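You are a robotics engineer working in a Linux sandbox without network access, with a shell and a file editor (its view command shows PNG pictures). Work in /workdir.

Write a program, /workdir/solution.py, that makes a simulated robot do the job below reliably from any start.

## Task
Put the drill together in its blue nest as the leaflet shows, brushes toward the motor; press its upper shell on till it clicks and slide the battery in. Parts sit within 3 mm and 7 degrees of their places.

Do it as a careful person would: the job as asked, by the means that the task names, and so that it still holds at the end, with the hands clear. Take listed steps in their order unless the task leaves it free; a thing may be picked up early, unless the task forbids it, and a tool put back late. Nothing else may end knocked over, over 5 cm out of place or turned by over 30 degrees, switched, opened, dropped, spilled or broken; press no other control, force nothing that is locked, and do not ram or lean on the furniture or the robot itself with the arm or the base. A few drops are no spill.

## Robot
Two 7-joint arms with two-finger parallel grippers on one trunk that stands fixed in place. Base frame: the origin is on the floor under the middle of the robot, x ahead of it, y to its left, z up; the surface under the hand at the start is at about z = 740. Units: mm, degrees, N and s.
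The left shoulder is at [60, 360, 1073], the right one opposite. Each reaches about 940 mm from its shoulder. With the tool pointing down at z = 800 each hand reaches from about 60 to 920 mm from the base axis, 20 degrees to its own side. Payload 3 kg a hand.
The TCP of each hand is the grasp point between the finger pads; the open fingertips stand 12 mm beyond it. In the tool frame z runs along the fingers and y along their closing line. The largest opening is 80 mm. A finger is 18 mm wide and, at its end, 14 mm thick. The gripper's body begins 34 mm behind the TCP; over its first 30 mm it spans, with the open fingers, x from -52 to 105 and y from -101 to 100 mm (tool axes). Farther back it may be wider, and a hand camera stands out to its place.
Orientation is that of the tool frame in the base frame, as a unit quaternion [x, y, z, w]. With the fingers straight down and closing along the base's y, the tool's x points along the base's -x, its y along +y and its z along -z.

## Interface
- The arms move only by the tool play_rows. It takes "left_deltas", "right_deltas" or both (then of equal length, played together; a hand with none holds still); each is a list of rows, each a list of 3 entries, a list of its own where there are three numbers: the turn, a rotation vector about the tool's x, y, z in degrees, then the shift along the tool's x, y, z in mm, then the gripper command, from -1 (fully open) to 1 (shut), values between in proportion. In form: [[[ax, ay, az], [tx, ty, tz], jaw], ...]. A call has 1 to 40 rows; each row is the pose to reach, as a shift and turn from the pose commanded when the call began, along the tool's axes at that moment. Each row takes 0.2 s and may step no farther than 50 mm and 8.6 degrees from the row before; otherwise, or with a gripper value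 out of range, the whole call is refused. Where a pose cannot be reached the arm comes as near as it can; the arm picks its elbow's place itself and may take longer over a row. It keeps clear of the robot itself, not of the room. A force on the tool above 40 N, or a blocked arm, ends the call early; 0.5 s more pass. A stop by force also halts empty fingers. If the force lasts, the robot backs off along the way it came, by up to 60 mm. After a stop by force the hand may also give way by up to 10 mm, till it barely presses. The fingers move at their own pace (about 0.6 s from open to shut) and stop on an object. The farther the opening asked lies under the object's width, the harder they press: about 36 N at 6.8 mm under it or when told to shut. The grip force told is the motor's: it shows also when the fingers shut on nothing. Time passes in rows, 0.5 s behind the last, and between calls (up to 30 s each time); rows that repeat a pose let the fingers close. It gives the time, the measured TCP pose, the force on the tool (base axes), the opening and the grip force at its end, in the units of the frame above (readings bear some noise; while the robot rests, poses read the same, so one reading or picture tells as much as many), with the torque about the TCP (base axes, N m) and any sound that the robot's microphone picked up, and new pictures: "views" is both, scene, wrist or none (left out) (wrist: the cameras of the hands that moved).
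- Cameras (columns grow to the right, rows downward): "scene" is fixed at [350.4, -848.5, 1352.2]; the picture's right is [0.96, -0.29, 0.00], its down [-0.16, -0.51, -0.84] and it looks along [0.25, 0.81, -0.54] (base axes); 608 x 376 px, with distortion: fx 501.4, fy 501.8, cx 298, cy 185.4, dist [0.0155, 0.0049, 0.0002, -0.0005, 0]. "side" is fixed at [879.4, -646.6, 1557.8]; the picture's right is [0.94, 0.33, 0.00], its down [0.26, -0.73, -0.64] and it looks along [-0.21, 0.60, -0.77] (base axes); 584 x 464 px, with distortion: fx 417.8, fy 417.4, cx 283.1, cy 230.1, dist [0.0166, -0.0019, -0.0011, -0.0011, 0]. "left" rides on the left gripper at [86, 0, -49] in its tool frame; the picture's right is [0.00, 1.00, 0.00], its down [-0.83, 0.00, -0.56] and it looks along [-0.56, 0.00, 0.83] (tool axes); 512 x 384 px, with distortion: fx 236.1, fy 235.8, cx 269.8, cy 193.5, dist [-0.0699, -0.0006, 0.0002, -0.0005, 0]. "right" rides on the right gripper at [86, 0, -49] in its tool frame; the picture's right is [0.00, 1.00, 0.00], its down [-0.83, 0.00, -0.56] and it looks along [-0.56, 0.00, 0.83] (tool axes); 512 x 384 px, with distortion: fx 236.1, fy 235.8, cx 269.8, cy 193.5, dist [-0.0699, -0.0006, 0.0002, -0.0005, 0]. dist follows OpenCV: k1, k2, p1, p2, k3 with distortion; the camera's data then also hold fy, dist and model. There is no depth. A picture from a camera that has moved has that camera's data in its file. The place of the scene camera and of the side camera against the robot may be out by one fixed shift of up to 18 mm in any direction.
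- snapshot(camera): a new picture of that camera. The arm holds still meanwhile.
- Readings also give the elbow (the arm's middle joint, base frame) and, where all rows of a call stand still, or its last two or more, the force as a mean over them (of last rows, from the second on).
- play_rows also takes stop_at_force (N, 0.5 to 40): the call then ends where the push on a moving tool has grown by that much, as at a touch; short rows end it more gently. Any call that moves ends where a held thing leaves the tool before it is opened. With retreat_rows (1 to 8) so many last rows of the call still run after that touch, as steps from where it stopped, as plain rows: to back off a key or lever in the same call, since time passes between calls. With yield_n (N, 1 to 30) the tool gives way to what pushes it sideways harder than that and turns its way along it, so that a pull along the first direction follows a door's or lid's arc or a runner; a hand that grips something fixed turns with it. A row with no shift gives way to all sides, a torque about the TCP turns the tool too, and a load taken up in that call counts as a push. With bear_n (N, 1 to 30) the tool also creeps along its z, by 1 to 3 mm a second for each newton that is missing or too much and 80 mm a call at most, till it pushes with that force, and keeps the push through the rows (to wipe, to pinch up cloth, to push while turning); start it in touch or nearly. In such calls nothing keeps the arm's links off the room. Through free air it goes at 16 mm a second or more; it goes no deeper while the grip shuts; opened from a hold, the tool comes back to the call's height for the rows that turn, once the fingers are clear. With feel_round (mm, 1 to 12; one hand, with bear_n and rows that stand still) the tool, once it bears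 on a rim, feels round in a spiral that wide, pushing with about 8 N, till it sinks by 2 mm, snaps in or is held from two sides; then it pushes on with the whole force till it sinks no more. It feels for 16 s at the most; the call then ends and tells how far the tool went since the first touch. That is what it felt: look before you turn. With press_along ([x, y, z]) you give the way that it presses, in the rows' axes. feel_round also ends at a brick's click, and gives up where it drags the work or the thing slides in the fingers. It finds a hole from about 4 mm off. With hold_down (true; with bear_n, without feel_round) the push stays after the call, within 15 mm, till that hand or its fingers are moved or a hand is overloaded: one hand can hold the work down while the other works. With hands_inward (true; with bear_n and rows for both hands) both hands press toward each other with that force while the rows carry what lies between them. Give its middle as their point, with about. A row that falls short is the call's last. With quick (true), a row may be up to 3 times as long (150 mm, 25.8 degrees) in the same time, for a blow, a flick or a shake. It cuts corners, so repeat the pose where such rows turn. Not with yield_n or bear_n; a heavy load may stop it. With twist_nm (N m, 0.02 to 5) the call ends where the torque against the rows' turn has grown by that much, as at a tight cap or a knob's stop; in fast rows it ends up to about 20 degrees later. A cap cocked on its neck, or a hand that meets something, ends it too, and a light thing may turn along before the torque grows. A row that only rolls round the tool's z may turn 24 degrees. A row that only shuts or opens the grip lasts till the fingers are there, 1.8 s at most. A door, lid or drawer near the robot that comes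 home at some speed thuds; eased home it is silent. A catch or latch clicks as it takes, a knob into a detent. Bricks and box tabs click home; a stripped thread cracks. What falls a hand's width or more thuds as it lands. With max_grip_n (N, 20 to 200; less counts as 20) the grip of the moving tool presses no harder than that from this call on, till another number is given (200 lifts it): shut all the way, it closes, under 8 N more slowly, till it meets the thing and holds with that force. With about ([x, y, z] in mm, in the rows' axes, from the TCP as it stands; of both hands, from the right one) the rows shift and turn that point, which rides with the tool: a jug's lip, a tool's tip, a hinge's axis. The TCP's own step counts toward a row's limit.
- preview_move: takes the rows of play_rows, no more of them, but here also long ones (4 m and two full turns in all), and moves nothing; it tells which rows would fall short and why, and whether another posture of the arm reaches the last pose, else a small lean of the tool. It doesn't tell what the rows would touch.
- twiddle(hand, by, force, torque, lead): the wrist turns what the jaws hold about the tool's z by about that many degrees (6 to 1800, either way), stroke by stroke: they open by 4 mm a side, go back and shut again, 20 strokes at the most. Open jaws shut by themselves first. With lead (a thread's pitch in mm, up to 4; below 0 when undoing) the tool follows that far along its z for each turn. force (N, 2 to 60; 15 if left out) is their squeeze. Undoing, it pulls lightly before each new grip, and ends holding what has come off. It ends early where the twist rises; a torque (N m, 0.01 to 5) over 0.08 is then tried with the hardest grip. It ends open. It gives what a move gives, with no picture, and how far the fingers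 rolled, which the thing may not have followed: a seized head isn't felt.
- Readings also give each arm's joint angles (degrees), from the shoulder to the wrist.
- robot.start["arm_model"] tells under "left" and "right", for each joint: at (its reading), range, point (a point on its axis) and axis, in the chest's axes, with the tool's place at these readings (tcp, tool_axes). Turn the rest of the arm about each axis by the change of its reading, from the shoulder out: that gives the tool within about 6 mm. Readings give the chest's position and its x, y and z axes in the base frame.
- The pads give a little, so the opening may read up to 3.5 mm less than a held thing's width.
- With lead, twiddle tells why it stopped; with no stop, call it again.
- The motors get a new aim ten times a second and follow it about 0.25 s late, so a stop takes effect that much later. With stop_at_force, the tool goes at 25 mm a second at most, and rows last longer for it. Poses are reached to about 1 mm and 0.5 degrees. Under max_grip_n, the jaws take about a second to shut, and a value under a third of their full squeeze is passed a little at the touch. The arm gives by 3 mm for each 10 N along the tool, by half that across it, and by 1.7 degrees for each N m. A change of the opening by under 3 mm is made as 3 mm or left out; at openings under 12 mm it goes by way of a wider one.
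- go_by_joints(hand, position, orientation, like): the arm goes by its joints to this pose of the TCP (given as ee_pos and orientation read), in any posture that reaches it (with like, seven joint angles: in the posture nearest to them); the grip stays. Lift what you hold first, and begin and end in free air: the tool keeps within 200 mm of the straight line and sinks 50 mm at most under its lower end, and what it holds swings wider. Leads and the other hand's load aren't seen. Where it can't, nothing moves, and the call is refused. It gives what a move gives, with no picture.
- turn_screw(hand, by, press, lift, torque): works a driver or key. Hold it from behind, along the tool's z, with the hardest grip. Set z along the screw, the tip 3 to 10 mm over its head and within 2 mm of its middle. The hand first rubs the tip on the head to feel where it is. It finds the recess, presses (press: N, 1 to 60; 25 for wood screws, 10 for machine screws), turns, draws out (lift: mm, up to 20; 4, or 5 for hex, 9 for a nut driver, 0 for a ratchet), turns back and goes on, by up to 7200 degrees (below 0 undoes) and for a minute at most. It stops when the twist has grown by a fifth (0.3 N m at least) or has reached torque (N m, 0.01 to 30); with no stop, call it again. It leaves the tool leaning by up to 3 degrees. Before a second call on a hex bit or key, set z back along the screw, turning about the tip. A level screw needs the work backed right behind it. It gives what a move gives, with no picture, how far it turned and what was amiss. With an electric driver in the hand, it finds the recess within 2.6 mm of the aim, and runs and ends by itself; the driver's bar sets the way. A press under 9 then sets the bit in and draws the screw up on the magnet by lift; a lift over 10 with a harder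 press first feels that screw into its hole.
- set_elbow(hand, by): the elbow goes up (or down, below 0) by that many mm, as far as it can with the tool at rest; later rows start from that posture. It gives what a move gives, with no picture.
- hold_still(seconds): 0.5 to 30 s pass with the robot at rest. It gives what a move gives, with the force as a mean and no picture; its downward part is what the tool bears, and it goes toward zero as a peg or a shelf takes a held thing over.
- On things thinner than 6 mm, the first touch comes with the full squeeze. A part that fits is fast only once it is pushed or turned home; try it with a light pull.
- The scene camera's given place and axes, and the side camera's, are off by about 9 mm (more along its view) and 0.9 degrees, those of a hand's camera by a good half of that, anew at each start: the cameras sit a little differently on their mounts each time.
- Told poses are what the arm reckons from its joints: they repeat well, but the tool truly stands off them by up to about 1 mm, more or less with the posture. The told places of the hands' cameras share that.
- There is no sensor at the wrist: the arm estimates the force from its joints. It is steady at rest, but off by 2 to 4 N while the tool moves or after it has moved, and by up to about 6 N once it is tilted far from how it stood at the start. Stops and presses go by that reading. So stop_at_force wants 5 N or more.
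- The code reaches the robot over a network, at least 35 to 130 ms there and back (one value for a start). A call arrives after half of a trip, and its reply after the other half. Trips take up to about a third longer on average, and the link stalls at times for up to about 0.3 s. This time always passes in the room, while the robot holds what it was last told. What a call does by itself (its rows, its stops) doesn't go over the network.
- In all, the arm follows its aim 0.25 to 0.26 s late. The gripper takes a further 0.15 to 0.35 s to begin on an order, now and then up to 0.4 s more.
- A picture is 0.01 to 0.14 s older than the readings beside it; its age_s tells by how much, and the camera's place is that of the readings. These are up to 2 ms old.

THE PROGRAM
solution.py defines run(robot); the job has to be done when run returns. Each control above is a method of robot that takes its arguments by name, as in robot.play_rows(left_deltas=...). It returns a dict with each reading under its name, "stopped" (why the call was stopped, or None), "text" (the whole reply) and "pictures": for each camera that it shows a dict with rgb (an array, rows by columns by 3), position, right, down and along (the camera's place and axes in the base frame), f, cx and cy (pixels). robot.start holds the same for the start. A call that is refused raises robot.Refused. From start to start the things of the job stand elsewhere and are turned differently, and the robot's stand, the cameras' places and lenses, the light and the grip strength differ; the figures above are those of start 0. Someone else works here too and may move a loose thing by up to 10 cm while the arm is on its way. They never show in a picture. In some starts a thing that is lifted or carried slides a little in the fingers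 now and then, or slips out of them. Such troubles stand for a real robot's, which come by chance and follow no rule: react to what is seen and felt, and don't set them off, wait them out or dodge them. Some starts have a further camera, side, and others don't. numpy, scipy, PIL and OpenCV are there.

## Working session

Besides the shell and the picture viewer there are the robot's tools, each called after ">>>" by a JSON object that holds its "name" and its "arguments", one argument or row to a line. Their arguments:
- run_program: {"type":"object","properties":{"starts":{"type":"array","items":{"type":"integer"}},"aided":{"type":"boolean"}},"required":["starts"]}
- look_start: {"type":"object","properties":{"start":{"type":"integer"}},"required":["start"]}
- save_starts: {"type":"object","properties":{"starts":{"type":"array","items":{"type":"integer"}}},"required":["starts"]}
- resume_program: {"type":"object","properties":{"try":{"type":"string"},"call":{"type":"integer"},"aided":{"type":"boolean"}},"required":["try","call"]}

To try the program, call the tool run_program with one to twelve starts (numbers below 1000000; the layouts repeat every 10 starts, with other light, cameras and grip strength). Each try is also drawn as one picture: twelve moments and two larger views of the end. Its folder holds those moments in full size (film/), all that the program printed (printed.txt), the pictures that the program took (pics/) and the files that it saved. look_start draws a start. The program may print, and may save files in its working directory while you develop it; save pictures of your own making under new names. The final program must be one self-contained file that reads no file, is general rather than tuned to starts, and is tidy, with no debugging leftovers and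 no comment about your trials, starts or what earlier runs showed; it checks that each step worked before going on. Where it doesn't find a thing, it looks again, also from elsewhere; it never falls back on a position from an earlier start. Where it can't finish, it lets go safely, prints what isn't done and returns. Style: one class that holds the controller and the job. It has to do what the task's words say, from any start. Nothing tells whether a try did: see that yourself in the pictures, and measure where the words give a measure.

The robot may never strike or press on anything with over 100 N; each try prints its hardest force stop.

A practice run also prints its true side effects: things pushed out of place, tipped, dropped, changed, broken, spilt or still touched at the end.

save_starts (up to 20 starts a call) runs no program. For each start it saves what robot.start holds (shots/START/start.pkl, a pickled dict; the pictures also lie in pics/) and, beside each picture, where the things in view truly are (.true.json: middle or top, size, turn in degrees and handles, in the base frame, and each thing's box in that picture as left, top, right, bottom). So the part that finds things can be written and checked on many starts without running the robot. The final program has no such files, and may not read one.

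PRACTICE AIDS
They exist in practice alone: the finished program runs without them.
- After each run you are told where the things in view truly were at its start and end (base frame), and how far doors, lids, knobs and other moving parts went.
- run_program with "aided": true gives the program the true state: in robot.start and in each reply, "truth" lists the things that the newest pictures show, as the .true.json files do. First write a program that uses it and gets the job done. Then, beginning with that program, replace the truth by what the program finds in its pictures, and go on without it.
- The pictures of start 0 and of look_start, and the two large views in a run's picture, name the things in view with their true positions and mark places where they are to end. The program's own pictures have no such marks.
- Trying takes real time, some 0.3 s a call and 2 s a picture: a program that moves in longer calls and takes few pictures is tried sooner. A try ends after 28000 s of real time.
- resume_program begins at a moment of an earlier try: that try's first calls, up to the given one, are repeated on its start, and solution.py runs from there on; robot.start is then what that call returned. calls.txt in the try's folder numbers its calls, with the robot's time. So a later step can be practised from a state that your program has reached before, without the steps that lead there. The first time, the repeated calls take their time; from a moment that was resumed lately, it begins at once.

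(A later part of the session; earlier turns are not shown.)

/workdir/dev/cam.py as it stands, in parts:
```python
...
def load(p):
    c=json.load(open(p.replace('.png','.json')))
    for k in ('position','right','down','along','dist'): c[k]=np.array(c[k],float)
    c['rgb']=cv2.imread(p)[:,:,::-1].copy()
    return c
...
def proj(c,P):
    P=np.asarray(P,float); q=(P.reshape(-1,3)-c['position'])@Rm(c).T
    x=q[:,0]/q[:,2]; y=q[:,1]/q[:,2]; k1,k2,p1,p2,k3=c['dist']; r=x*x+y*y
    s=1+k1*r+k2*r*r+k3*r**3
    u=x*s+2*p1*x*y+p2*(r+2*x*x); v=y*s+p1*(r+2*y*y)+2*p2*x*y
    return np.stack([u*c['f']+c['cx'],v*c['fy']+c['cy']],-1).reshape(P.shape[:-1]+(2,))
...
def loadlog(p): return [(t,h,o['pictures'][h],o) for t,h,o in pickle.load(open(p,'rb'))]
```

View /workdir/pics/m1.png

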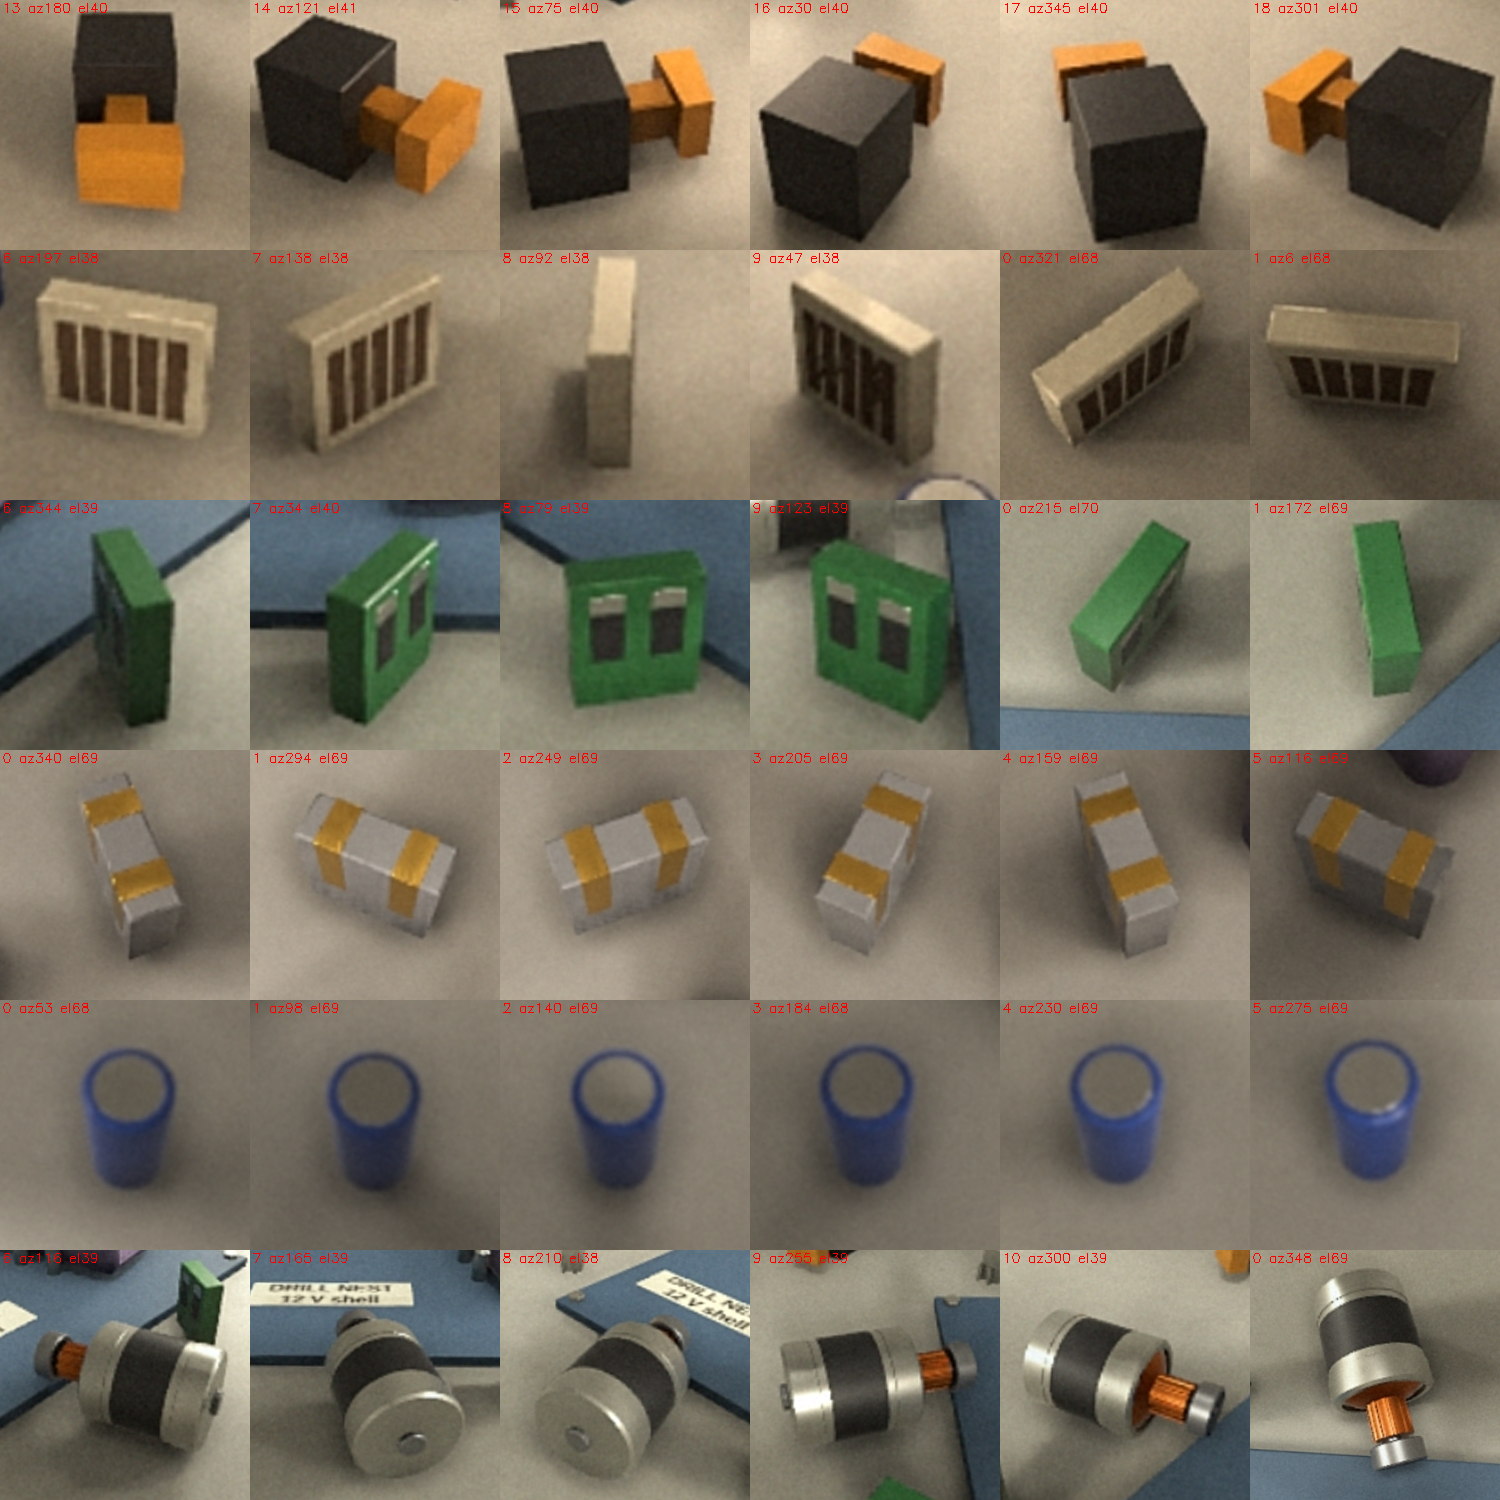

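View /workdir/pics/m.png

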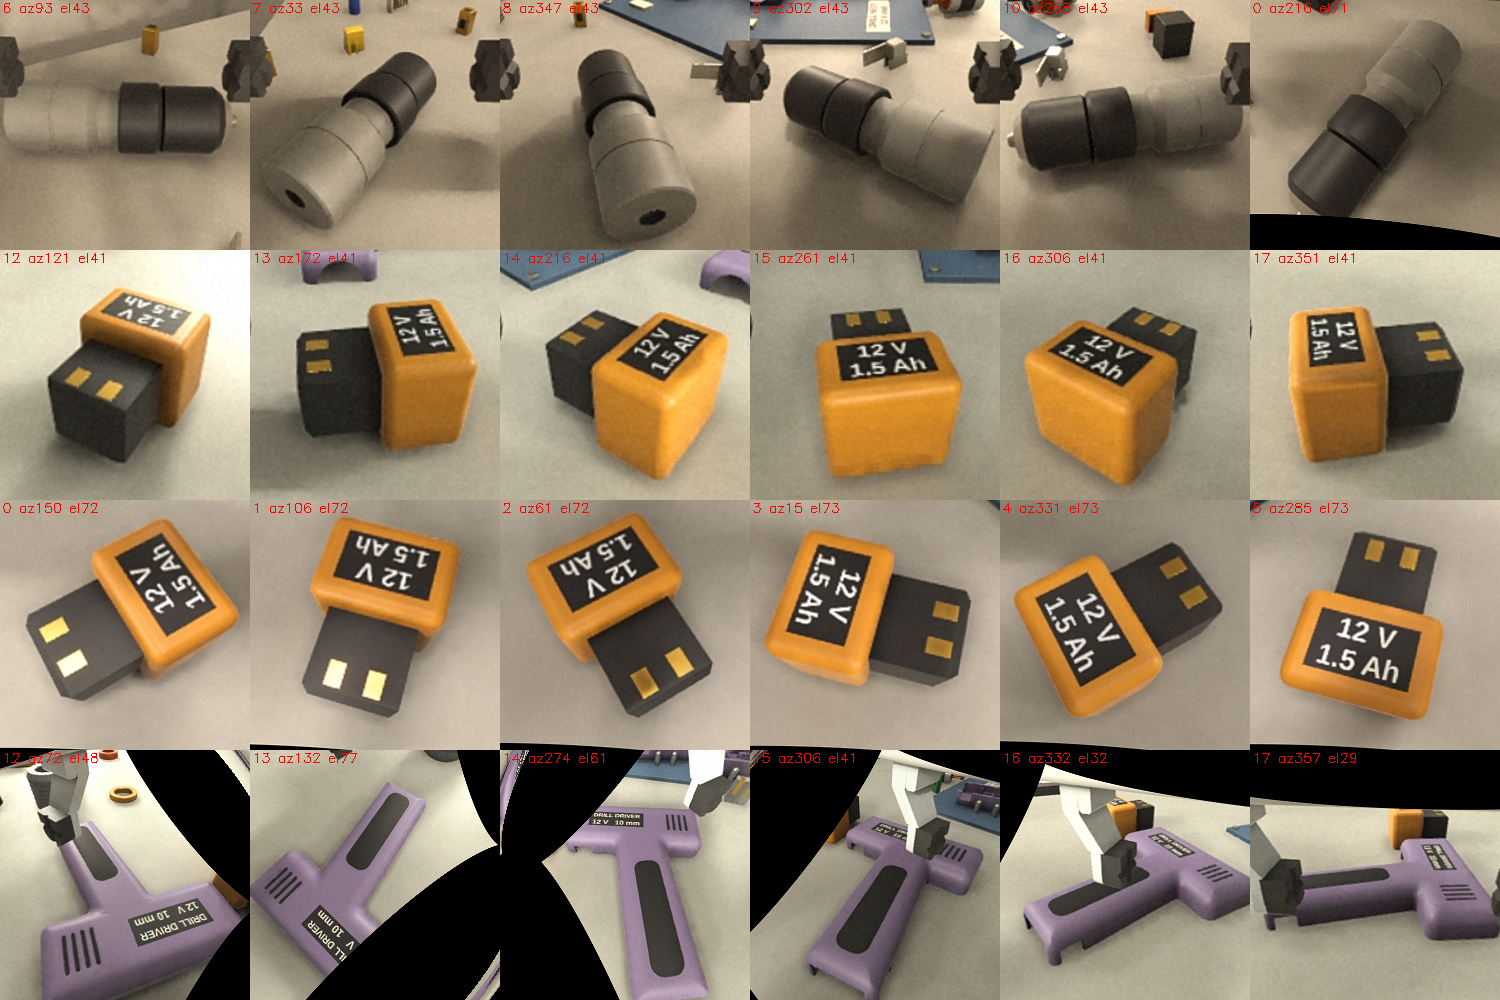

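```bash
cd /workdir; cat > dev/t7.py <<'E'
from edge import *
for s in range(0,20,2):
    st=pickle.load(open(f'shots/{s}/start.pkl','rb'))
    for h in ('left','right'):
        c=st['pictures'][h]; T=np.eye(4); T[:3,:3]=Rot.from_quat(st[h+'_orientation']).as_matrix(); T[:3,3]=st[h+'_ee_pos']
        C=np.eye(4); C[:3,:3]=np.array([c['right'],c['down'],c['along']]).T; C[:3,3]=c['position']
        M=np.linalg.inv(T)@C
        print(s,h,M[:3,3],M[:3,2].round(4).tolist(),c['f'],c['cx'],c['cy'],c['dist'][0],c['rgb'].shape,st[h+'_ee_pos'])
    print('   ',st['chest position'],st['chest axes'][0],list(st['pictures']))
print({k:v for k,v in c.items() if k!='rgb'}); print(st.keys()); print(st['arm_model']['left'])
E
python3 dev/t7.py
```

```text
0 left [ 86.     1.   -48.87] [-0.5609, 0.0003, 0.8278] 236.1 269.8 193.5 -0.0699 (384, 512, 3) [510.1, 261.1, 1077.4]
0 right [ 85.8   -0.4  -48.83] [-0.5623, 0.001, 0.827] 236.1 269.8 193.5 -0.0699 (384, 512, 3) [597.0, -188.7, 1064.6]
    [-0.0, 0.1, 1073.0] [1.0, 0.0004, 0.0] ['scene', 'right', 'left', 'side']
2 left [ 85.    0.3 -48.6] [-0.563, 0.0013, 0.8265] 236.1 269.8 193.5 -0.0699 (384, 512, 3) [592.9, 251.4, 1055.5]
2 right [ 85.7   -0.37 -48.8 ] [-0.5623, 0.0002, 0.8268] 236.1 269.8 193.5 -0.0699 (384, 512, 3) [492.6, -202.6, 1087.5]
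    [-0.1, -0.0, 1073.0] [1.0, 0.0, 0.0] ['scene', 'right', 'left', 'side']
4 left [ 85.8    1.67 -48.5 ] [-0.5621, 0.0002, 0.827] 236.1 269.8 193.5 -0.0699 (384, 512, 3) [526.0, 261.5, 1003.5]
4 right [ 85.4   -0.23 -48.7 ] [-0.5626, 0.0003, 0.8268] 236.1 269.8 193.5 -0.0699 (384, 512, 3) [541.5, -248.3, 1012.6]
    [0.0, 0.1, 1073.0] [1.0, 0.0004, 0.0] ['scene', 'right', 'left', 'side']
6 left [ 85.1   -0.93 -48.5 ] [-0.562, -0.0016, 0.8271] 236.1 269.8 193.5 -0.0699 (384, 512, 3) [603.6, 233.1, 1059.3]
6 right [ 86.2    0.07 -49.  ] [-0.5617, -0.0012, 0.8273] 236.1 269.8 193.5 -0.0699 (384, 512, 3) [559.3, -157.8, 1030.6]
    [0.1, 0.1, 1073.0] [1.0, 0.0004, 0.0] ['scene', 'right', 'left', 'side']
8 left [ 85.5   0.9 -48.7] [-0.5611, -0.0008, 0.8278] 236.1 269.8 193.5 -0.0699 (384, 512, 3) [512.5, 273.0, 1086.2]
8 right [ 86.   -0.4 -48.7] [-0.5623, -0.0023, 0.827] 236.1 269.8 193.5 -0.0699 (384, 512, 3) [548.8, -237.3, 1083.2]
    [0.1, 0.1, 1073.1] [1.0, 0.0, 0.0] ['scene', 'right', 'left', 'side']
10 left [ 86.6    1.07 -48.6 ] [-0.5615, -0.0, 0.8276] 236.1 269.8 193.5 -0.0699 (384, 512, 3) [537.6, 303.9, 1030.4]
10 right [ 85.4   -0.13 -48.9 ] [-0.5625, -0.0003, 0.8268] 236.1 269.8 193.5 -0.0699 (384, 512, 3) [621.1, -163.4, 1051.7]
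    [0.2, 0.1, 1073.0] [1.0, 0.0004, 0.0] ['scene', 'right', 'left', 'side']
12 left [ 86.4  -1.1 -48.4] [-0.5629, -0.0001, 0.8265] 236.1 269.8 193.5 -0.0699 (384, 512, 3) [511.4, 255.9, 1075.8]
12 right [ 85.21   0.1  -46.97] [-0.5622, 0.0008, 0.827] 236.1 269.8 193.5 -0.0699 (384, 512, 3) [509.8, -214.2, 1030.6]
    [-0.2, 0.0, 1073.2] [1.0, 0.0, 0.0] ['scene', 'right', 'left', 'side']
14 left [ 85.9    1.17 -48.6 ] [-0.5619, -0.0007, 0.8272] 236.1 269.8 193.5 -0.0699 (384, 512, 3) [627.0, 292.6, 1035.0]
14 right [ 85.8  -0.2 -48.7] [-0.5628, 0.0007, 0.8266] 236.1 269.8 193.5 -0.0699 (384, 512, 3) [603.9, -294.2, 991.5]
    [0.1, 0.0, 1073.0] [1.0, 0.0004, 0.0] ['scene', 'right', 'left', 'side']
16 left [ 85.3   -0.63 -48.47] [-0.5622, -0.0014, 0.8269] 236.1 269.8 193.5 -0.0699 (384, 512, 3) [525.4, 201.2, 1040.4]
16 right [ 86.7   -0.1  -48.77] [-0.5623, -0.0018, 0.8269] 236.1 269.8 193.5 -0.0699 (384, 512, 3) [500.1, -250.1, 1089.4]
    [-0.1, 0.0, 1073.0] [1.0, 0.0004, 0.0] ['scene', 'right', 'left', 'side']
18 left [ 85.5   0.8 -49. ] [-0.5626, 0.0, 0.8267] 236.1 269.8 193.5 -0.0699 (384, 512, 3) [478.5, 186.6, 1020.3]
18 right [ 86.    -0.43 -48.6 ] [-0.5625, -0.0009, 0.8267] 236.1 269.8 193.5 -0.0699 (384, 512, 3) [615.5, -175.8, 1085.8]
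    [0.1, 0.0, 1073.1] [1.0, 0.0004, 0.0] ['scene', 'right', 'left', 'side']
{'position': array([ 529.5, -176.4, 1134.4]), 'right': array([-0.,  1., -0.]), 'down': array([0.83, 0.  , 0.56]), 'along': array([ 0.56,  0.  , -0.83]), 'f': 236.1, 'cx': 269.8, 'cy': 193.5, 'fy': 235.8, 'dist': array([-0.07, -0.  ,  0.  , -0.  ,  0.  ]), 'model': 'radial', 'age_s': 0.129}
dict_keys(['stopped', 'text', 'time', 'left_ee_pos', 'left_orientation', 'left_ft_force', 'left_torque', 'left_finger_gap', 'left_grasp_force', 'left_joint angles', 'left_elbow', 'right_ee_pos', 'right_orientation', 'right_ft_force', 'right_torque', 'right_finger_gap', 'right_grasp_force', 'right_joint angles', 'right_elbow', 'chest position', 'chest axes', 'pictures', 'arm_model'])
{'at': [15.16, -12.63, 7.26, 140.61, 2.01, 51.93, 20.98], 'range': [[-164.0, 164.0], [-99.0, 99.0], [-164.0, 164.0], [6.0, 174.0], [-164.0, 164.0], [-33.0, 179.0], [-209.0, 119.0]], 'point': [[60.0, 360.0, 0.0], [60.0, 360.0, 0.0], [-6.7, 378.1, 308.3], [67.6, 347.1, 326.2], [396.3, 217.8, 154.5], [396.3, 217.8, 154.5], [478.5, 186.3, 47.5]], 'axis': [[0.0, 0.0, -1.0], [0.2615, 0.9652, 0.0], [0.2111, -0.0572, -0.9758], [0.3784, 0.9252, 0.0276], [-0.7351, 0.2822, 0.6164], [0.3584, 0.9336, -0.0001], [-0.0002, 0.0001, 1.0]], 'slides': [False, False, False, False, False, False, False], 'tcp': [478.5, 186.3, -52.5], 'tool_axes': [[-1.0, 0.0003, -0.0002], [0.0003, 1.0, -0.0001], [0.0002, -0.0001, -1.0]]}
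```

```bash
cd /workdir; cat > dev/t7.py <<'E'
from edge import *
for s in (0,4,6):
    for t,h,c,o in loadlog(f'runs/008_start{s}/log.pkl'):
        st=o['state']; T=np.eye(4); T[:3,:3]=Rot.from_quat(st[h+'_orientation']).as_matrix(); T[:3,3]=st[h+'_ee_pos']
        C=np.eye(4); C[:3,:3]=np.array([c['right'],c['down'],c['along']]).T; C[:3,3]=c['position']
        M=np.linalg.inv(T)@C
        print(s,h,t,M[:3,3],M[:3,2].round(4).tolist(),M[:3,0].round(4).tolist(),st[h+'_ee_pos']) if s!=6 or h=='left' else 0
print(c['along'].tolist(),c['position'].tolist())
E
python3 dev/t7.py
```

```text
0 right over [ 85.9  -0.3 -49. ] [-0.561, 0.0012, 0.8278] [-0.0006, 1.0, -0.0018] [435.6, -360.3, 889.9]
0 right over [ 85.7   -0.1  -48.96] [-0.5629, 0.001, 0.8266] [-0.0005, 1.0, -0.0017] [610.4, -360.2, 889.8]
0 right over [ 85.8   -0.3  -48.96] [-0.5631, 0.0012, 0.8264] [-0.0004, 1.0, -0.0017] [785.7, -360.7, 889.8]
0 right over [ 85.9   -0.4  -49.03] [-0.5617, 0.0008, 0.8273] [-0.0004, 1.0, -0.0012] [785.9, -120.3, 889.9]
0 right over [ 85.6   -0.3  -49.07] [-0.56, 0.0006, 0.8285] [-0.0007, 1.0, -0.0012] [610.9, -120.8, 890.4]
0 right over [ 85.5  -0.3 -48.6] [-0.5612, 0.0, 0.8277] [-0.0013, 1.0, -0.0008] [435.6, -120.7, 890.1]
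0 right calib [ 85.72   0.21 -48.99] [-0.5608, -0.0008, 0.828] [-0.0006, 1.0, 0.0006] [616.3, -64.2, 850.2]
0 right calib [ 86.31  -0.13 -48.68] [-0.5632, 0.0005, 0.8263] [-0.0024, 1.0, -0.0023] [617.5, -64.5, 840.0]
0 right calib [ 86.63  -0.33 -48.86] [-0.5643, -0.0008, 0.8255] [-0.0009, 1.0, 0.0005] [616.6, -64.4, 849.9]
0 right calib [ 86.21   0.22 -48.9 ] [-0.5611, -0.001, 0.8278] [-0.0005, 1.0, 0.0009] [617.1, -64.1, 840.3]
0 left over [ 85.6   1.1 -48.4] [-0.5618, 0.001, 0.8272] [-0.0005, 1.0, -0.0015] [435.3, 309.4, 890.6]
0 left over [ 86.     1.   -48.63] [-0.5631, 0.0004, 0.8264] [-0.0004, 1.0, -0.0008] [611.1, 309.7, 889.2]
0 left over [ 86.     0.7  -48.83] [-0.5631, 0.0007, 0.8265] [0.0, 1.0, -0.0008] [784.9, 309.9, 889.2]
0 left over [ 85.6    0.9  -48.57] [-0.5605, 0.0001, 0.8281] [-0.0004, 1.0, -0.0004] [785.8, 99.7, 890.2]
0 left over [ 85.61   0.9  -48.74] [-0.5599, 0.0013, 0.8285] [-0.0004, 1.0, -0.0018] [610.7, 100.1, 890.4]
0 left over [ 85.6    0.97 -48.67] [-0.5608, 0.001, 0.8279] [-0.002, 1.0, -0.0026] [435.9, 100.2, 890.2]
0 left calib [ 85.58   0.22 -48.57] [-0.5641, 0.0017, 0.8256] [-0.0007, 1.0, -0.0025] [616.5, -64.1, 849.5]
0 left calib [ 86.11   0.87 -48.73] [-0.5613, -0.0006, 0.8276] [-0.0012, 1.0001, -0.0002] [616.7, -64.0, 839.8]
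0 left calib [ 86.91  -0.48 -48.56] [-0.5618, -0.0008, 0.8272] [-0.0005, 1.0, 0.0006] [616.5, -64.1, 850.1]
0 left calib [ 85.83  -0.88 -48.53] [-0.5634, -0.0008, 0.8262] [0.0003, 1.0001, 0.0013] [616.7, -64.0, 840.1]
4 right over [ 85.7  -0.3 -48.9] [-0.5627, 0.0012, 0.8266] [0.0012, 1.0, -0.0006] [435.8, -359.9, 889.3]
4 right over [ 85.4   -0.43 -48.63] [-0.5631, 0.0005, 0.8265] [0.0, 1.0, -0.0006] [610.5, -359.4, 889.6]
4 right over [ 85.7   -0.33 -48.63] [-0.5631, 0.0003, 0.8265] [-0.0005, 1.0, -0.0006] [786.1, -359.6, 889.2]
4 right over [ 85.2   -0.43 -48.7 ] [-0.5621, -0.0003, 0.8271] [-0.0006, 1.0, 0.0] [785.7, -119.4, 889.8]
4 right over [ 85.8    0.17 -48.67] [-0.5614, 0.0003, 0.8275] [-0.0005, 1.0, -0.0007] [610.9, -120.3, 889.9]
4 right over [ 85.5   -0.6  -48.57] [-0.5612, 0.0011, 0.8276] [0.0009, 1.0, -0.0007] [435.9, -120.1, 889.6]
4 right calib [ 85.67  -0.01 -49.12] [-0.562, 0.002, 0.8272] [0.0019, 1.0, -0.001] [617.1, -114.2, 849.7]
4 right calib [ 85.79  -0.41 -48.56] [-0.5617, 0.0001, 0.8273] [-0.0009, 1.0, -0.0007] [617.4, -113.9, 839.6]
4 right calib [ 86.3   -0.34 -48.58] [-0.5627, 0.0014, 0.8267] [0.0009, 1.0, -0.001] [616.6, -113.8, 850.1]
4 right calib [ 86.59   0.22 -48.57] [-0.5623, 0.0004, 0.8269] [0.0, 1.0001, -0.0006] [616.6, -113.9, 839.7]
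4 left over [ 85.6    1.37 -48.4 ] [-0.5623, 0.0015, 0.8269] [0.0005, 1.0, -0.0015] [436.5, 309.5, 890.2]
4 left over [ 85.59   1.17 -48.53] [-0.5638, 0.0007, 0.8259] [-0.0, 1.0, -0.0009] [611.8, 310.5, 890.7]
4 left over [ 85.69   1.37 -48.63] [-0.5635, 0.0007, 0.8262] [-0.0002, 1.0, -0.0011] [786.5, 310.8, 890.3]
4 left over [ 85.7    1.17 -48.7 ] [-0.5627, 0.0013, 0.8266] [0.0005, 1.0, -0.0013] [787.2, 101.2, 891.2]
4 left over [ 85.8    1.48 -48.55] [-0.5603, 0.0005, 0.8282] [-0.0001, 1.0, -0.0009] [612.2, 100.4, 891.0]
4 left over [ 85.6    1.27 -48.77] [-0.5615, 0.001, 0.8275] [0.0003, 1.0, -0.0009] [436.7, 100.2, 890.8]
4 left calib [ 84.61   0.49 -48.3 ] [-0.5623, -0.0, 0.8269] [0.0009, 1.0, 0.0007] [618.5, -113.9, 851.7]
4 left calib [ 85.93   1.15 -48.51] [-0.5624, 0.0005, 0.8269] [0.0009, 1.0, 0.0001] [617.6, -113.6, 840.1]
4 left calib [ 87.64  -0.08 -48.7 ] [-0.5607, -0.0001, 0.8281] [0.0009, 1.0001, 0.0007] [617.4, -114.0, 850.1]
4 left calib [ 85.66  -1.3  -48.49] [-0.5627, -0.0002, 0.8267] [-0.0001, 0.9999, 0.0004] [618.0, -113.6, 839.7]
6 left over [ 85.1  -1.  -48.6] [-0.5617, -0.0001, 0.8273] [0.0013, 1.0, 0.001] [435.8, 310.2, 890.0]
6 left over [ 85.3   -1.1  -48.53] [-0.5631, -0.0004, 0.8265] [0.001, 1.0, 0.0012] [611.7, 309.9, 889.9]
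6 left over [ 85.4   -1.   -49.03] [-0.5636, -0.0003, 0.8261] [0.0009, 1.0, 0.0009] [785.9, 309.6, 889.5]
6 left over [ 84.9  -0.9 -48.7] [-0.5614, 0.0002, 0.8276] [0.0017, 1.0, 0.0008] [785.7, 99.4, 889.8]
6 left over [ 84.9   -0.8  -48.27] [-0.561, -0.0003, 0.8278] [0.0013, 1.0, 0.0012] [610.6, 99.7, 890.6]
6 left over [ 85.    -1.23 -48.5 ] [-0.5617, -0.0011, 0.8273] [-0.0004, 1.0, 0.001] [435.8, 100.5, 889.9]
6 left calib [ 86.37  -0.61 -48.69] [-0.5603, -0.0013, 0.8283] [-0.0017, 1.0, 0.0003] [616.4, -64.7, 849.5]
6 left calib [ 85.02  -0.65 -48.23] [-0.5626, -0.0013, 0.8267] [-0.0004, 1.0001, 0.0012] [616.7, -64.1, 840.7]
6 left calib [ 85.03   0.98 -48.62] [-0.5635, -0.0006, 0.8262] [0.0009, 1.0, 0.0013] [616.7, -63.9, 849.7]
6 left calib [ 87.06   0.53 -48.36] [-0.5623, 0.0023, 0.827] [0.0019, 1.0001, -0.0014] [616.2, -64.1, 840.3]
[-0.5271, 0.1918, -0.8279] [697.7, -94.5, 888.8]
```

```bash
mkdir -p /workdir/src; cd /workdir; cat > src/a_geom.py <<'E'
"""Assemble the cordless drill in its nest.

Every part is a small model of convex solids. The hand cameras find the parts by
fitting these models to their pictures; the same models serve to plan free grips.
Lengths are in mm, angles in degrees, poses are 4 x 4 matrices.
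"""
from itertools import product
from types import SimpleNamespace as Record

import cv2
import numpy as np
from scipy.spatial import ConvexHull
from scipy.spatial.transform import Rotation

TABLE = 740.0
HANDS = ("right", "left")


# ---------------------------------------------------------------- poses

def pose(position=(0, 0, 0), yaw=0.0, tilt=0.0, roll=0.0):
    frame = np.eye(4)
    frame[:3, :3] = Rotation.from_euler("ZYX", [yaw, tilt, roll], degrees=True).as_matrix()
    frame[:3, 3] = position
    return frame


def nudge(step):
    """The pose of a shift and a rotation vector, given as six numbers."""
    frame = np.eye(4)
    frame[:3, :3] = Rotation.from_rotvec(np.array(step[3:], float), degrees=True).as_matrix()
    frame[:3, 3] = step[:3]
    return frame


def six(frame):
    return np.r_[frame[:3, 3], Rotation.from_matrix(frame[:3, :3]).as_rotvec(degrees=True)]


def inverse(frame):
    return np.linalg.inv(frame)


def apply(frame, points):
    return np.asarray(points) @ frame[:3, :3].T + frame[:3, 3]


def heading(frame):
    return np.degrees(np.arctan2(frame[1, 0], frame[0, 0]))


def wrap(angle):
    return (angle + 180) % 360 - 180


def length(vectors):
    return np.linalg.norm(vectors, axis=-1)


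def unit(vectors):
    return vectors / (length(vectors)[..., None] + 1e-9)


def dot(a, b):
    return (a * b).sum(-1)


# ---------------------------------------------------------------- solids

def span(limits):
    return (-limits, limits) if np.isscalar(limits) else limits


def block(material, x, y, z, bevel=0.0, corner=0.0):
    """A box; its top edges may be bevelled and its upright edges rounded."""
    (x0, x1), (y0, y1), (z0, z1) = sorted(span(x)), sorted(span(y)), z
    levels = [(z0, 0), (z1 - bevel, 0), (z1, bevel)] if bevel else [(z0, 0), (z1, 0)]
    if bevel and corner:
        levels[1:] = [(z1 - bevel + bevel * np.sin(a), bevel - bevel * np.cos(a))
                      for a in np.linspace(0, np.pi / 2, 5)]
    points = []
    for (height, inset), (cx, sx), (cy, sy) in product(levels, ((x0, -1), (x1, 1)), ((y0, -1), (y1, 1))):
        radius = max(corner - inset, 0)
        for a in np.linspace(0, np.pi / 2, 5 if corner else 1):
            points.append([cx - sx * (inset + radius - radius * np.cos(a)),
                           cy - sy * (inset + radius - radius * np.sin(a)), height])
    return material, np.array(points, float)


def drum(material, frame, *profile):
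    """A body turned about the x axis of the frame, from (x, radius) pairs."""
    turns = np.arange(24) * np.pi / 12
    points = [[x, r * np.cos(a), r * np.sin(a)] for x, r in profile for a in turns]
    return material, apply(frame, points)


def placed(frame, solids):
    return [(material, apply(frame, points)) for material, points in solids]


def face_samples(triangles, step):
    """Evenly strewn points on triangles, and the triangle of each."""
    areas = length(np.cross(triangles[:, 1] - triangles[:, 0], triangles[:, 2] - triangles[:, 0])) / 2
    count = max(4, int(areas.sum() / step ** 2))
    order = np.arange(count) + 0.5
    owner = np.searchsorted(np.cumsum(areas), order / count * areas.sum())
    a, b = np.sqrt(order * 0.7548777 % 1), order * 0.5698403 % 1
    shares = np.stack([1 - a, a * (1 - b), a * b], 1)
    return (triangles[owner] * shares[..., None]).sum(1), owner, areas.sum() / count


def shape(solids, step=1.5):
    """Planes, edge samples and face samples of a union of convex solids."""
    planes, first, edges, faces = [], [], [], []
    for material, points in solids:
        hull = ConvexHull(points)
        first.append(sum(map(len, planes)))
        planes.append(np.unique(hull.equations.round(5) + 0.0, axis=0))
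        normals = hull.equations[:, :3]
        for i, k in product(range(len(normals)), range(3)):
            j = hull.neighbors[i, k]
            a, b = points[np.delete(hull.simplices[i], k)]
            size = length(b - a)
            if j > i and normals[i] @ normals[j] < 0.9999 and size > 0.5:
                count = max(1, round(size / step))
                edges += [np.r_[a + (b - a) * (n + 0.5) / count, (b - a) / size, normals[i], normals[j], size / count]
                          for n in range(count)]
        spots, owner, area = face_samples(points[hull.simplices], 1.4 * step)
        faces.append(np.c_[spots, normals[owner], np.full((len(spots), 2), [area, MATERIAL[material]])])
    corners = np.concatenate([points for _, points in solids])
    body = Record(planes=np.concatenate(planes).astype(np.float32), first=np.array(first),
                  owner=np.repeat(np.arange(len(solids)), [len(p) for p in planes]),
                  material=np.array([MATERIAL[material] for material, _ in solids]),
                  corners=corners[ConvexHull(corners).vertices], low=corners.min(0), high=corners.max(0),
                  templates={})
    body.middle = (body.low + body.high) / 2
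    body.radius = length(corners - body.middle).max()
    edges, faces = np.array(edges), np.concatenate(faces)
    body.edges = edges[clearance(body, edges[:, :3]) > -0.02]
    body.faces = faces[clearance(body, faces[:, :3] + 0.02 * faces[:, 3:6]) > 0]
    return body


def clearance(body, points):
    """How far points (in its frame) lie outside a shape, at least; negative inside."""
    heights = points.astype(np.float32) @ body.planes[:, :3].T + body.planes[:, 3]
    return np.maximum.reduceat(heights, body.first, axis=1).min(1)


def thing(body, frame):
    return Record(shape=body, pose=frame)


def middle(item):
    return apply(item.pose, item.shape.middle)


def cast(scene, eye, targets):
    """First hits of the rays from eye to targets: share of the way, material and normal."""
    rays = targets - eye
    share = np.full(len(rays), np.inf)
    material, normal = np.full(len(rays), -1), np.zeros_like(rays)
    for item in scene:
        body, turn = item.shape, item.pose[:3, :3]
        near = np.flatnonzero(length(np.cross(unit(rays), middle(item) - eye)) < body.radius)
        if not len(near):
            continue
        origin = (eye - item.pose[:3, 3]) @ turn
        slope = (rays[near] @ turn).astype(np.float32) @ body.planes[:, :3].T
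        slope[slope == 0] = 1e-9
        meet = -(body.planes[:, :3] @ origin + body.planes[:, 3]).astype(np.float32) / slope
        entries = np.where(slope < 0, meet, np.float32(-1))
        enter = np.maximum.reduceat(entries, body.first, axis=1)
        leave = np.minimum.reduceat(np.where(slope > 0, meet, np.float32(1e9)), body.first, axis=1)
        enter[(enter > leave) | (enter < 0)] = np.inf
        solid, depth = enter.argmin(1), enter.min(1)
        hit = depth < share[near]
        plane = np.where(body.owner == solid[hit, None], entries[hit], -2).argmax(1)
        share[near[hit]], material[near[hit]] = depth[hit], body.material[solid[hit]]
        normal[near[hit]] = body.planes[plane, :3] @ turn.T
    return share, material, normal

E
cat > dev/models0.py <<'E'
# parametric part models for fitting; each returns solids
def wallpart(m,g): 
    return [block(m,g.L,(g.yi,g.yo),(0,g.H),g.b)]+[block(m,g.F,y,(0,g.fh)) for y in ((g.yi,-g.s),(g.s,g.fo))]
UP=pose(tilt=-90)
M={}
W=dict(yi=-4,H=21,b=1.,fh=10.5,s=2,fo=4)
M['yellow reversing lever']=(dict(W,L=4.5,yo=12,F=7.5),lambda g:wallpart('yellow',g))
M['red speed slide']=(dict(W,L=8.5,yo=6.3,F=11.5,r0=6,r1=17,rx=4,rw=.6,rt=.6),lambda g:wallpart('red',g)+[block('red',(x-g.rw,x+g.rw),(5,g.yo+g.rt),(g.r0,g.r1)) for x in(-g.rx,0,g.rx)])
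M['white work light']=(dict(W,L=7.5,yo=6.3,F=10.5,lz=12,lr=4,lt=.6),lambda g:wallpart('white',g)+[drum('lens',pose((0,0,g.lz),90),(5,g.lr),(g.yo+g.lt,g.lr))])
M['belt clip']=(dict(W,L=7,yo=7,F=10,b=.6,tx=-30,ty0=6.4,ty1=8,tz0=5,tz1=20,tx1=7),lambda g:wallpart('steel',g)+[block('steel',(g.tx,g.tx1),(g.ty0,g.ty1),(g.tz0,g.tz1))])
M['brass brush holder']=(dict(a=6,c=5.5,H=24,b=.7,cw=2.8,cy=7.3,z0=8,z1=16,mw=2.8,m0=-1.5,m1=4.5),lambda g:[block('brass',g.a,g.c,(0,g.H),g.b),block('black',g.cw,(0,g.cy),(g.z0,g.z1)),block('black',g.mw,(g.m0,g.m1),(20,g.H+.1))])
M['trigger switch']=(dict(a=13,c=13,H=32,b=.6,sw=5,s0=10,s1=22,x0=-38,x1=-28,bw=11,z0=7,z1=25),lambda g:[block('black',g.a,g.c,(0,g.H),g.b),block('orange',(g.x1-1,-12),g.sw,(g.s0,g.s1)),block('orange',(g.x0,g.x1),g.bw,(g.z0,g.z1),.6)])
M['dust filter']=(dict(a=3,c=15,H=26,b=.5,p=5,w=1.9,z0=4,z1=22,t=.3),lambda g:[block('cream',g.a,g.c,(0,g.H),g.b)]+[block('brown',g.a+g.t,(k*g.p-g.w,k*g.p+g.w),(g.z0,g.z1)) for k in range(-2,3)])
M['green control board']=(dict(a=13,c=3.5,H=32,b=.5,x0=2.5,x1=9.5,z0=13,z1=24,z2=28,t=.4),lambda g:[block('green',g.a,g.c,(0,g.H),g.b)]+[block(m,(s*g.x0,s*g.x1),g.c+g.t,z) for s in(-1,1) for m,z in(('black',(g.z0,g.z1)),('steel',(g.z1,g.z2)))])
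M['grey terminal block']=(dict(a=13,c=4.3,H=30,b=.5,x0=4.5,x1=9.5,z0=10,t=.2),lambda g:[block('grey',g.a,g.c,(0,g.H),g.b)]+[block('gold',(s*g.x0,s*g.x1),g.c+g.t,(g.z0,g.H+g.t)) for s in(-1,1)])
M['blue capacitor']=(dict(r=6.5,H=30,r2=5.2),lambda g:[drum('blue',UP,(0,g.r),(g.H-.6,g.r),(g.H,g.r-.6)),drum('steel',UP,(28,g.r2),(g.H+.1,g.r2))])
M['drill motor']=(dict(r=18,h=18,x0=-21,x1=21,b0=-9,b1=9,cr=6,c1=36,g0=36,g1=43,gr=8,n=-24,nr=3.5,wr=13),lambda g:(lambda A:[drum('silver',A,(g.x0,g.r-1),(g.x0+1,g.r),(g.x1-1,g.r),(g.x1,g.r-1)),drum('black',A,(g.b0,g.r+.1),(g.b1,g.r+.1)),drum('copper',A,(20,g.cr),(g.c1,g.cr)),drum('copper',A,(19,g.wr),(g.x1+.1,g.wr)),drum('steel',A,(g.g0,g.gr),(g.g1,g.gr)),drum('steel',A,(g.n,g.nr),(-19,g.nr))])(pose((0,0,g.h))))
M['gear unit with chuck']=(dict(h=20.4,r=20.4,x1=62,x2=20,x3=14,nr=15,c1=2,c0=-20,cr=20,k1=-22,k0=-53,kr=18.5,t0=-58,tr=9,e=-62,hr=5),lambda g:(lambda A:[drum('cast',A,(g.x3,g.nr+1),(g.x2,g.r),(g.x1-1,g.r),(g.x1,g.r-1)),drum('cast',A,(-5,g.nr),(18,g.nr)),drum('black',A,(g.c0,g.cr-1),(g.c0+1,g.cr),(g.c1-1,g.cr),(g.c1,g.cr-1)),drum('black',A,(g.k0,g.kr-3),(g.k0+3,g.kr),(g.k1,g.kr)),drum('black',A,(-25,15),(-15,15)),drum('steel',A,(g.t0,g.tr),(g.k0+.5,14)),drum('steel',A,(g.e,3),(-55,4)),drum('black',A,(55,g.hr),(g.x1+.1,g.hr))])(pose((0,0,g.h))))
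M['drill battery']=(dict(a=25,y0=-37,y1=0,H=48,r=5,tw=16,t1=30,z0=8,z1=40,lw=18,l0=-30,l1=-7,g0=3.5,g1=9.5,gy0=17,gy1=26),lambda g:[block('orange',g.a,(g.y0,g.y1),(0,g.H),g.r,g.r),block('black',g.tw,(-2,g.t1),(g.z0,g.z1)),block('black',g.lw,(g.l0,g.l1),(45,g.H+.1))]+[block('gold',(s*g.g0,s*g.g1),(g.gy0,g.gy1),(35,g.z1+.1)) for s in(-1,1)])
HANDLE=pose((4,0,0),10)
M['upper drill shell']=(dict(hl=70.9,hw=27.8,H=24,r=7,rc=7,gw=25,e=-150,sw=10,s0=-140,s1=-40,l0=-55,l1=0,lw=12,v0=38,vp=6,vw=1.3,vh=12),lambda g:[block('purple',g.hl,g.hw,(0,g.H),g.r,g.rc+.01),block('black',(g.l0,g.l1),g.lw,(20,g.H+.1))]+[block('black',(g.v0+k*g.vp-g.vw,g.v0+k*g.vp+g.vw),g.vh,(20,g.H+.1)) for k in range(4)]+placed(HANDLE,[block('purple',g.gw,(g.e,0),(0,g.H-.02),g.r,g.rc+.01),block('black',g.sw,(g.s0,g.s1),(20,g.H+.1),0,g.sw-.1)]))
E
cat > src/c_vision.py <<'E'

# ---------------------------------------------------------------- pictures

def project(view, points):
    x, y, z = np.moveaxis((points - view.pose[:3, 3]) @ view.pose[:3, :3], -1, 0)
    z = np.maximum(z, 0.5 * np.hypot(x, y) + 1e-6)
    x, y = x / z, y / z
    k1, k2, p1, p2, k3 = view.dist
    r = x * x + y * y
    gain = 1 + r * (k1 + r * (k2 + r * k3))
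    return np.stack([x * gain + 2 * p1 * x * y + p2 * (r + 2 * x * x),
                     y * gain + 2 * p2 * x * y + p1 * (r + 2 * y * y)], -1) * view.focal + view.centre


def sample(image, pixels):
    """Interpolated picture values at a two-dimensional array of pixels."""
    return cv2.remap(image, pixels.astype(np.float32), None, cv2.INTER_LINEAR, borderMode=cv2.BORDER_REPLICATE)


def in_frame(view, pixels):
    return ((pixels > 5) & (pixels < np.array(view.image.shape[1::-1]) - 6)).all(-1)


def shaded(material, normal):
    return COLOURS[material] * (0.7 + 0.3 * normal[:, 2:])


def outline(item, eye, scene):
    """The edge samples of a thing that show from eye, with the colour step expected across each."""
    edges = item.shape.edges
    towards = apply(inverse(item.pose), eye) - edges[:, :3]
    one, two = dot(towards, edges[:, 6:9]) > 0, dot(towards, edges[:, 9:12]) > 0
    edges = edges[(one != two) | (one & (dot(edges[:, 6:9], edges[:, 9:12]) < 0.8))]
    points, along = apply(item.pose, edges[:, :3]), edges[:, 3:6] @ item.pose[:3, :3].T
    distance = length(points - eye)
    shows = cast(scene, eye, points)[0] > 1 - 0.3 / distance
    points, along, distance, size = points[shows], along[shows], distance[shows], edges[shows, 12]
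    across = unit(np.cross(points - eye, along))
    (share_a, material_a, normal_a), (share_b, material_b, normal_b) = (
        cast(scene, eye, points + side * across) for side in (0.35, -0.35))
    alike = material_a == material_b
    flush = alike & (dot(normal_a, normal_b) > 0.85) & (
        abs(np.minimum(share_a, 9) - np.minimum(share_b, 9)) * distance < 2.5)
    step = shaded(material_a, normal_a) - shaded(material_b, normal_b)
    step[alike | (material_a < 0) | (material_b < 0) | (length(step) < 0.45)] = 0
    size = size * length(np.cross(unit(points - eye), along))
    keep = ~flush & (np.minimum(share_a, share_b) > 1 - 4 / distance)
    return Record(points=points[keep], across=across[keep], step=unit(step[keep]), size=size[keep])


def profiles(item, view, scene, reach):
    """Edge strength along the normal of each shown edge sample, in half pixels out to reach."""
    edge = outline(item, view.pose[:3, 3], scene)
    pixels = project(view, edge.points)
    keep = in_frame(view, pixels)
    if not keep.any():
        return None
    points, pixels, step = edge.points[keep], pixels[keep], edge.step[keep]
    slopes = np.stack([project(view, points + 0.1 * axis) - pixels for axis in np.eye(3)], -1) * 10
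    along = np.cross(edge.across[keep], unit(points - view.pose[:3, 3]))
    tangent = unit(dot(slopes, along[:, None]))
    normal = tangent[:, ::-1] * [1, -1]
    normal *= np.sign(dot(normal, dot(slopes, edge.across[keep][:, None])))[:, None]
    offsets = np.arange(-reach - 1, reach + 1.1, 0.5)
    line = pixels[:, None] + offsets[:, None] * normal[:, None]
    colours = sum(sample(view.image, line + k * tangent[:, None]) for k in (-1, 0, 1)) / 3
    change = (colours[:, 2:] - colours[:, :-2]) / (colours[:, 2:] + colours[:, :-2] + 0.5).mean(2, keepdims=True)
    strength = np.where(step.any(1)[:, None], np.maximum(dot(change, step[:, None]), 0), length(change))
    gradient = (slopes * normal[..., None]).sum(1)
    return Record(points=points, gradient=gradient, strength=strength, offsets=offsets[1:-1],
                  size=edge.size[keep] * length(gradient))


def peaks(profile):
    """Offset in pixels of the best edge on each profile, and how much it is to be trusted."""
    strength, offsets = profile.strength, profile.offsets
    before, here, after = strength[:, :-2], strength[:, 1:-1], strength[:, 2:]
    merit = here * ((here >= before) & (here > after)) * np.exp(-0.5 * (offsets[1:-1] / offsets[-2]) ** 2)
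    rows, best = np.arange(len(merit)), merit.argmax(1)
    a, b, c = before[rows, best], here[rows, best], after[rows, best]
    offset = offsets[1:-1][best] + 0.25 * np.clip((c - a) / np.maximum(2 * b - a - c, 1e-9), -1, 1)
    trust = np.clip((merit.max(1) - 0.02) / 0.08, 0, 1)
    return offset, trust * np.minimum(profile.size, 3) / 3


def levers(profile, frame):
    """Pixel shift of each edge sample for each of the six small motions of a frame."""
    gradient = profile.gradient @ frame[:3, :3]
    return np.c_[gradient, np.radians(np.cross(apply(inverse(frame), profile.points), gradient))]


def solve(rows, offsets, trust, stiffness, strain, scale):
    """Robust least squares step under a prior, and its covariance."""
    step = np.zeros(rows.shape[1])
    for widen in (3, 2, 1, 1, 1):
        weight = trust / (1 + ((offsets - rows @ step) / (scale * widen)) ** 2) / 0.5 ** 2
        normal = (rows.T * weight) @ rows + np.diag(stiffness)
        step = np.linalg.solve(normal, rows.T @ (weight * offsets) - stiffness * strain)
    return step, np.linalg.inv(normal)


def refine(item, views, scene, freedom, reaches=(4, 2.5, 1.5, 1.5)):
    """Fit a thing's pose to the edges in views; freedom is the prior's spread along its own axes.

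    Returns the share of its outline that lies on picture edges, and the pose's spread.
    """
    start, stiffness = item.pose, 1 / np.maximum(freedom, 1e-3) ** 2
    support, spread = 0.0, np.array(freedom, float)
    for reach in reaches:
        found = [profiles(item, view, [item] + scene + view.near, reach) for view in views]
        found = [profile for profile in found if profile]
        if not found:
            break
        rows = np.concatenate([levers(profile, item.pose) for profile in found])
        offsets, trust = np.concatenate([peaks(profile) for profile in found], axis=1)
        step, covariance = solve(rows, offsets, trust, stiffness, six(inverse(start) @ item.pose), reach / 4)
        item.pose = item.pose @ nudge(step)
        whole = sum(np.minimum(profile.size, 3).sum() / 3 for profile in found)
        support = trust @ (abs(offsets - rows @ step) < 0.8) / whole
        spread = np.sqrt(np.diag(covariance))
    return support, spread

E
cat > dev/fitparts.py <<'E'
import sys,pickle; sys.path.insert(0,'dev')
exec(open('src/a_geom.py').read())
PAL=dict(table=(1,1,1),yellow=(1.3,1.1,.15),red=(1.3,.3,.3),white=(1.4,1.4,1.4),lens=(1.3,1.2,.5),steel=(.9,.9,.9),brass=(.9,.65,.2),black=(.25,.25,.28),orange=(1.4,.9,.25),cream=(1.2,1.15,1),brown=(.45,.3,.2),green=(.4,.9,.45),grey=(1,1,1.05),gold=(1.1,.85,.3),blue=(.3,.4,1),silver=(1.1,1.1,1.1),copper=(1.2,.6,.25),cast=(.9,.9,.9),purple=(.85,.7,1.1),plate=(.45,.65,.9),pad=(.3,.3,.3))
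MATERIAL={k:i for i,k in enumerate(PAL)}; COLOURS=np.array(list(PAL.values()),float)
exec(open('src/c_vision.py').read()); exec(open('dev/models0.py').read())
np.set_printoptions(suppress=True,linewidth=170,precision=2)
import cam
def mkview(c,x=np.zeros(6)):
    R=np.array([c['right'],c['down'],c['along']]).T; U,_,V=np.linalg.svd(R); T=np.eye(4); T[:3,:3]=U@V; T[:3,3]=c['position']
    im=c['rgb'].astype(np.float32); im/=np.median(im[:250].reshape(-1,3),axis=0)
    return Record(pose=T@nudge(x),image=im,rgb=c['rgb'],dist=c['dist'],focal=np.array([c['f'],c['fy']]),centre=np.array([c['cx'],c['cy']]),near=[])
X0={'right':[-2.6,1.5,0.1,-0.07,0.46,-0.2],'left':[-2.95,3.0,-3.0,-0.5,-0.14,-0.32]}
table=thing(shape([block('table',(300,1100),(-900,600),(700,740))],200),np.eye(4))
def overlay(it,v,scene,half,n=250,dots=True):
    c=middle(it); d=unit(c-v.pose[:3,3]); r=unit(np.cross(d,[0,0,1.])); dn=np.cross(d,r); g=np.mgrid[-1:1:n*1j,-1:1:n*1j]*half
    im=cv2.remap(v.rgb,project(v,c+g[1][...,None]*r+g[0][...,None]*dn).astype(np.float32),None,cv2.INTER_CUBIC)[:,:,::-1].copy()
    if dots:
        e=outline(it,v.pose[:3,3],[it]+scene+v.near); q=e.points-v.pose[:3,3]; q=q/(q@d)[:,None]*length(c-v.pose[:3,3])
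        for a,b,s in zip(q@r,q@dn,e.step): cv2.circle(im,(int((a/half+1)*(n-1)*2),int((b/half+1)*(n-1)*2)),3,(0,255,0) if s.any() else (255,255,0),-1,cv2.LINE_AA,2)
    return im
E
cat > dev/t8.py <<'E'
exec(open('dev/fitparts.py').read())
LL={r:cam.loadlog(f'runs/{r}/log.pkl') for r in ('005_start0','006_start2')}
# hand-eye of start 2 from the plate
plate=shape([block('plate',116.5,115,(0,6)),block('cream',(-75,-50.8),(14.2,98.2),(5,7)),block('white',(60.8,84.8),(83,97),(5,11))],4)
X={}
for r,L in LL.items():
  for h in ('right','left'):
    cs=[c for t,hh,c,o in L if hh==h and t=='calib']; x=np.zeros(6); it=thing(plate,pose((625.5,-55,740)))
    blk=thing(shape([block('purple',(668,730),(-160,-8),(746,771)),block('purple',(545,700),(-150,-60),(746,771))],50),np.eye(4))
    for reach in (12,8,5,3,2,2):
        rows=[];O=[]
        for c in cs:
            v=mkview(c,x); p=profiles(it,v,[it,table,blk],reach); o=np.array(peaks(p)); o[1]*=cam.proj(c,p.points)[:,1]<255
            rows.append(np.c_[-levers(p,v.pose),levers(p,it.pose)]); O.append(o)
        rows=np.concatenate(rows); o,t=np.concatenate(O,1)
        st,cov=solve(rows,o,t,1/np.array([5,5,5,1,1,1,5,5,.01,.01,.01,1])**2,np.r_[x,np.zeros(6)],reach/4)
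        x=six(nudge(x)@nudge(st[:6])); it.pose=it.pose@nudge(st[6:])
    print(r,h,x,six(it.pose),np.median(abs(o-rows@st)[t>.5])); X[r,h]=x
pickle.dump(X,open('dev/X.pkl','wb'))
E
time python3 dev/t8.py
```

```text
005_start0 right [-0.01  1.66 -0.   -0.09 -0.61  1.25] [626.5  -54.71 740.     0.05   0.16  -1.79] 0.1994304531719515
005_start0 left [-3.47  2.79 -2.43 -0.58  0.11 -0.69] [626.42 -53.98 740.     0.07   0.06   0.45] 0.21955869264839006
006_start2 right [ 0.    1.33 -7.31  0.08 -0.14  0.12] [626.4  -56.17 740.     0.11  -0.01   0.25] 0.15117283302289589
006_start2 left [-4.61  1.32 -5.27 -0.23  0.18 -0.57] [627.34 -54.41 740.     0.1    0.01   0.14] 0.17312363154476784
real	0m6.844s
user	0m4.954s
sys	0m1.843s
```

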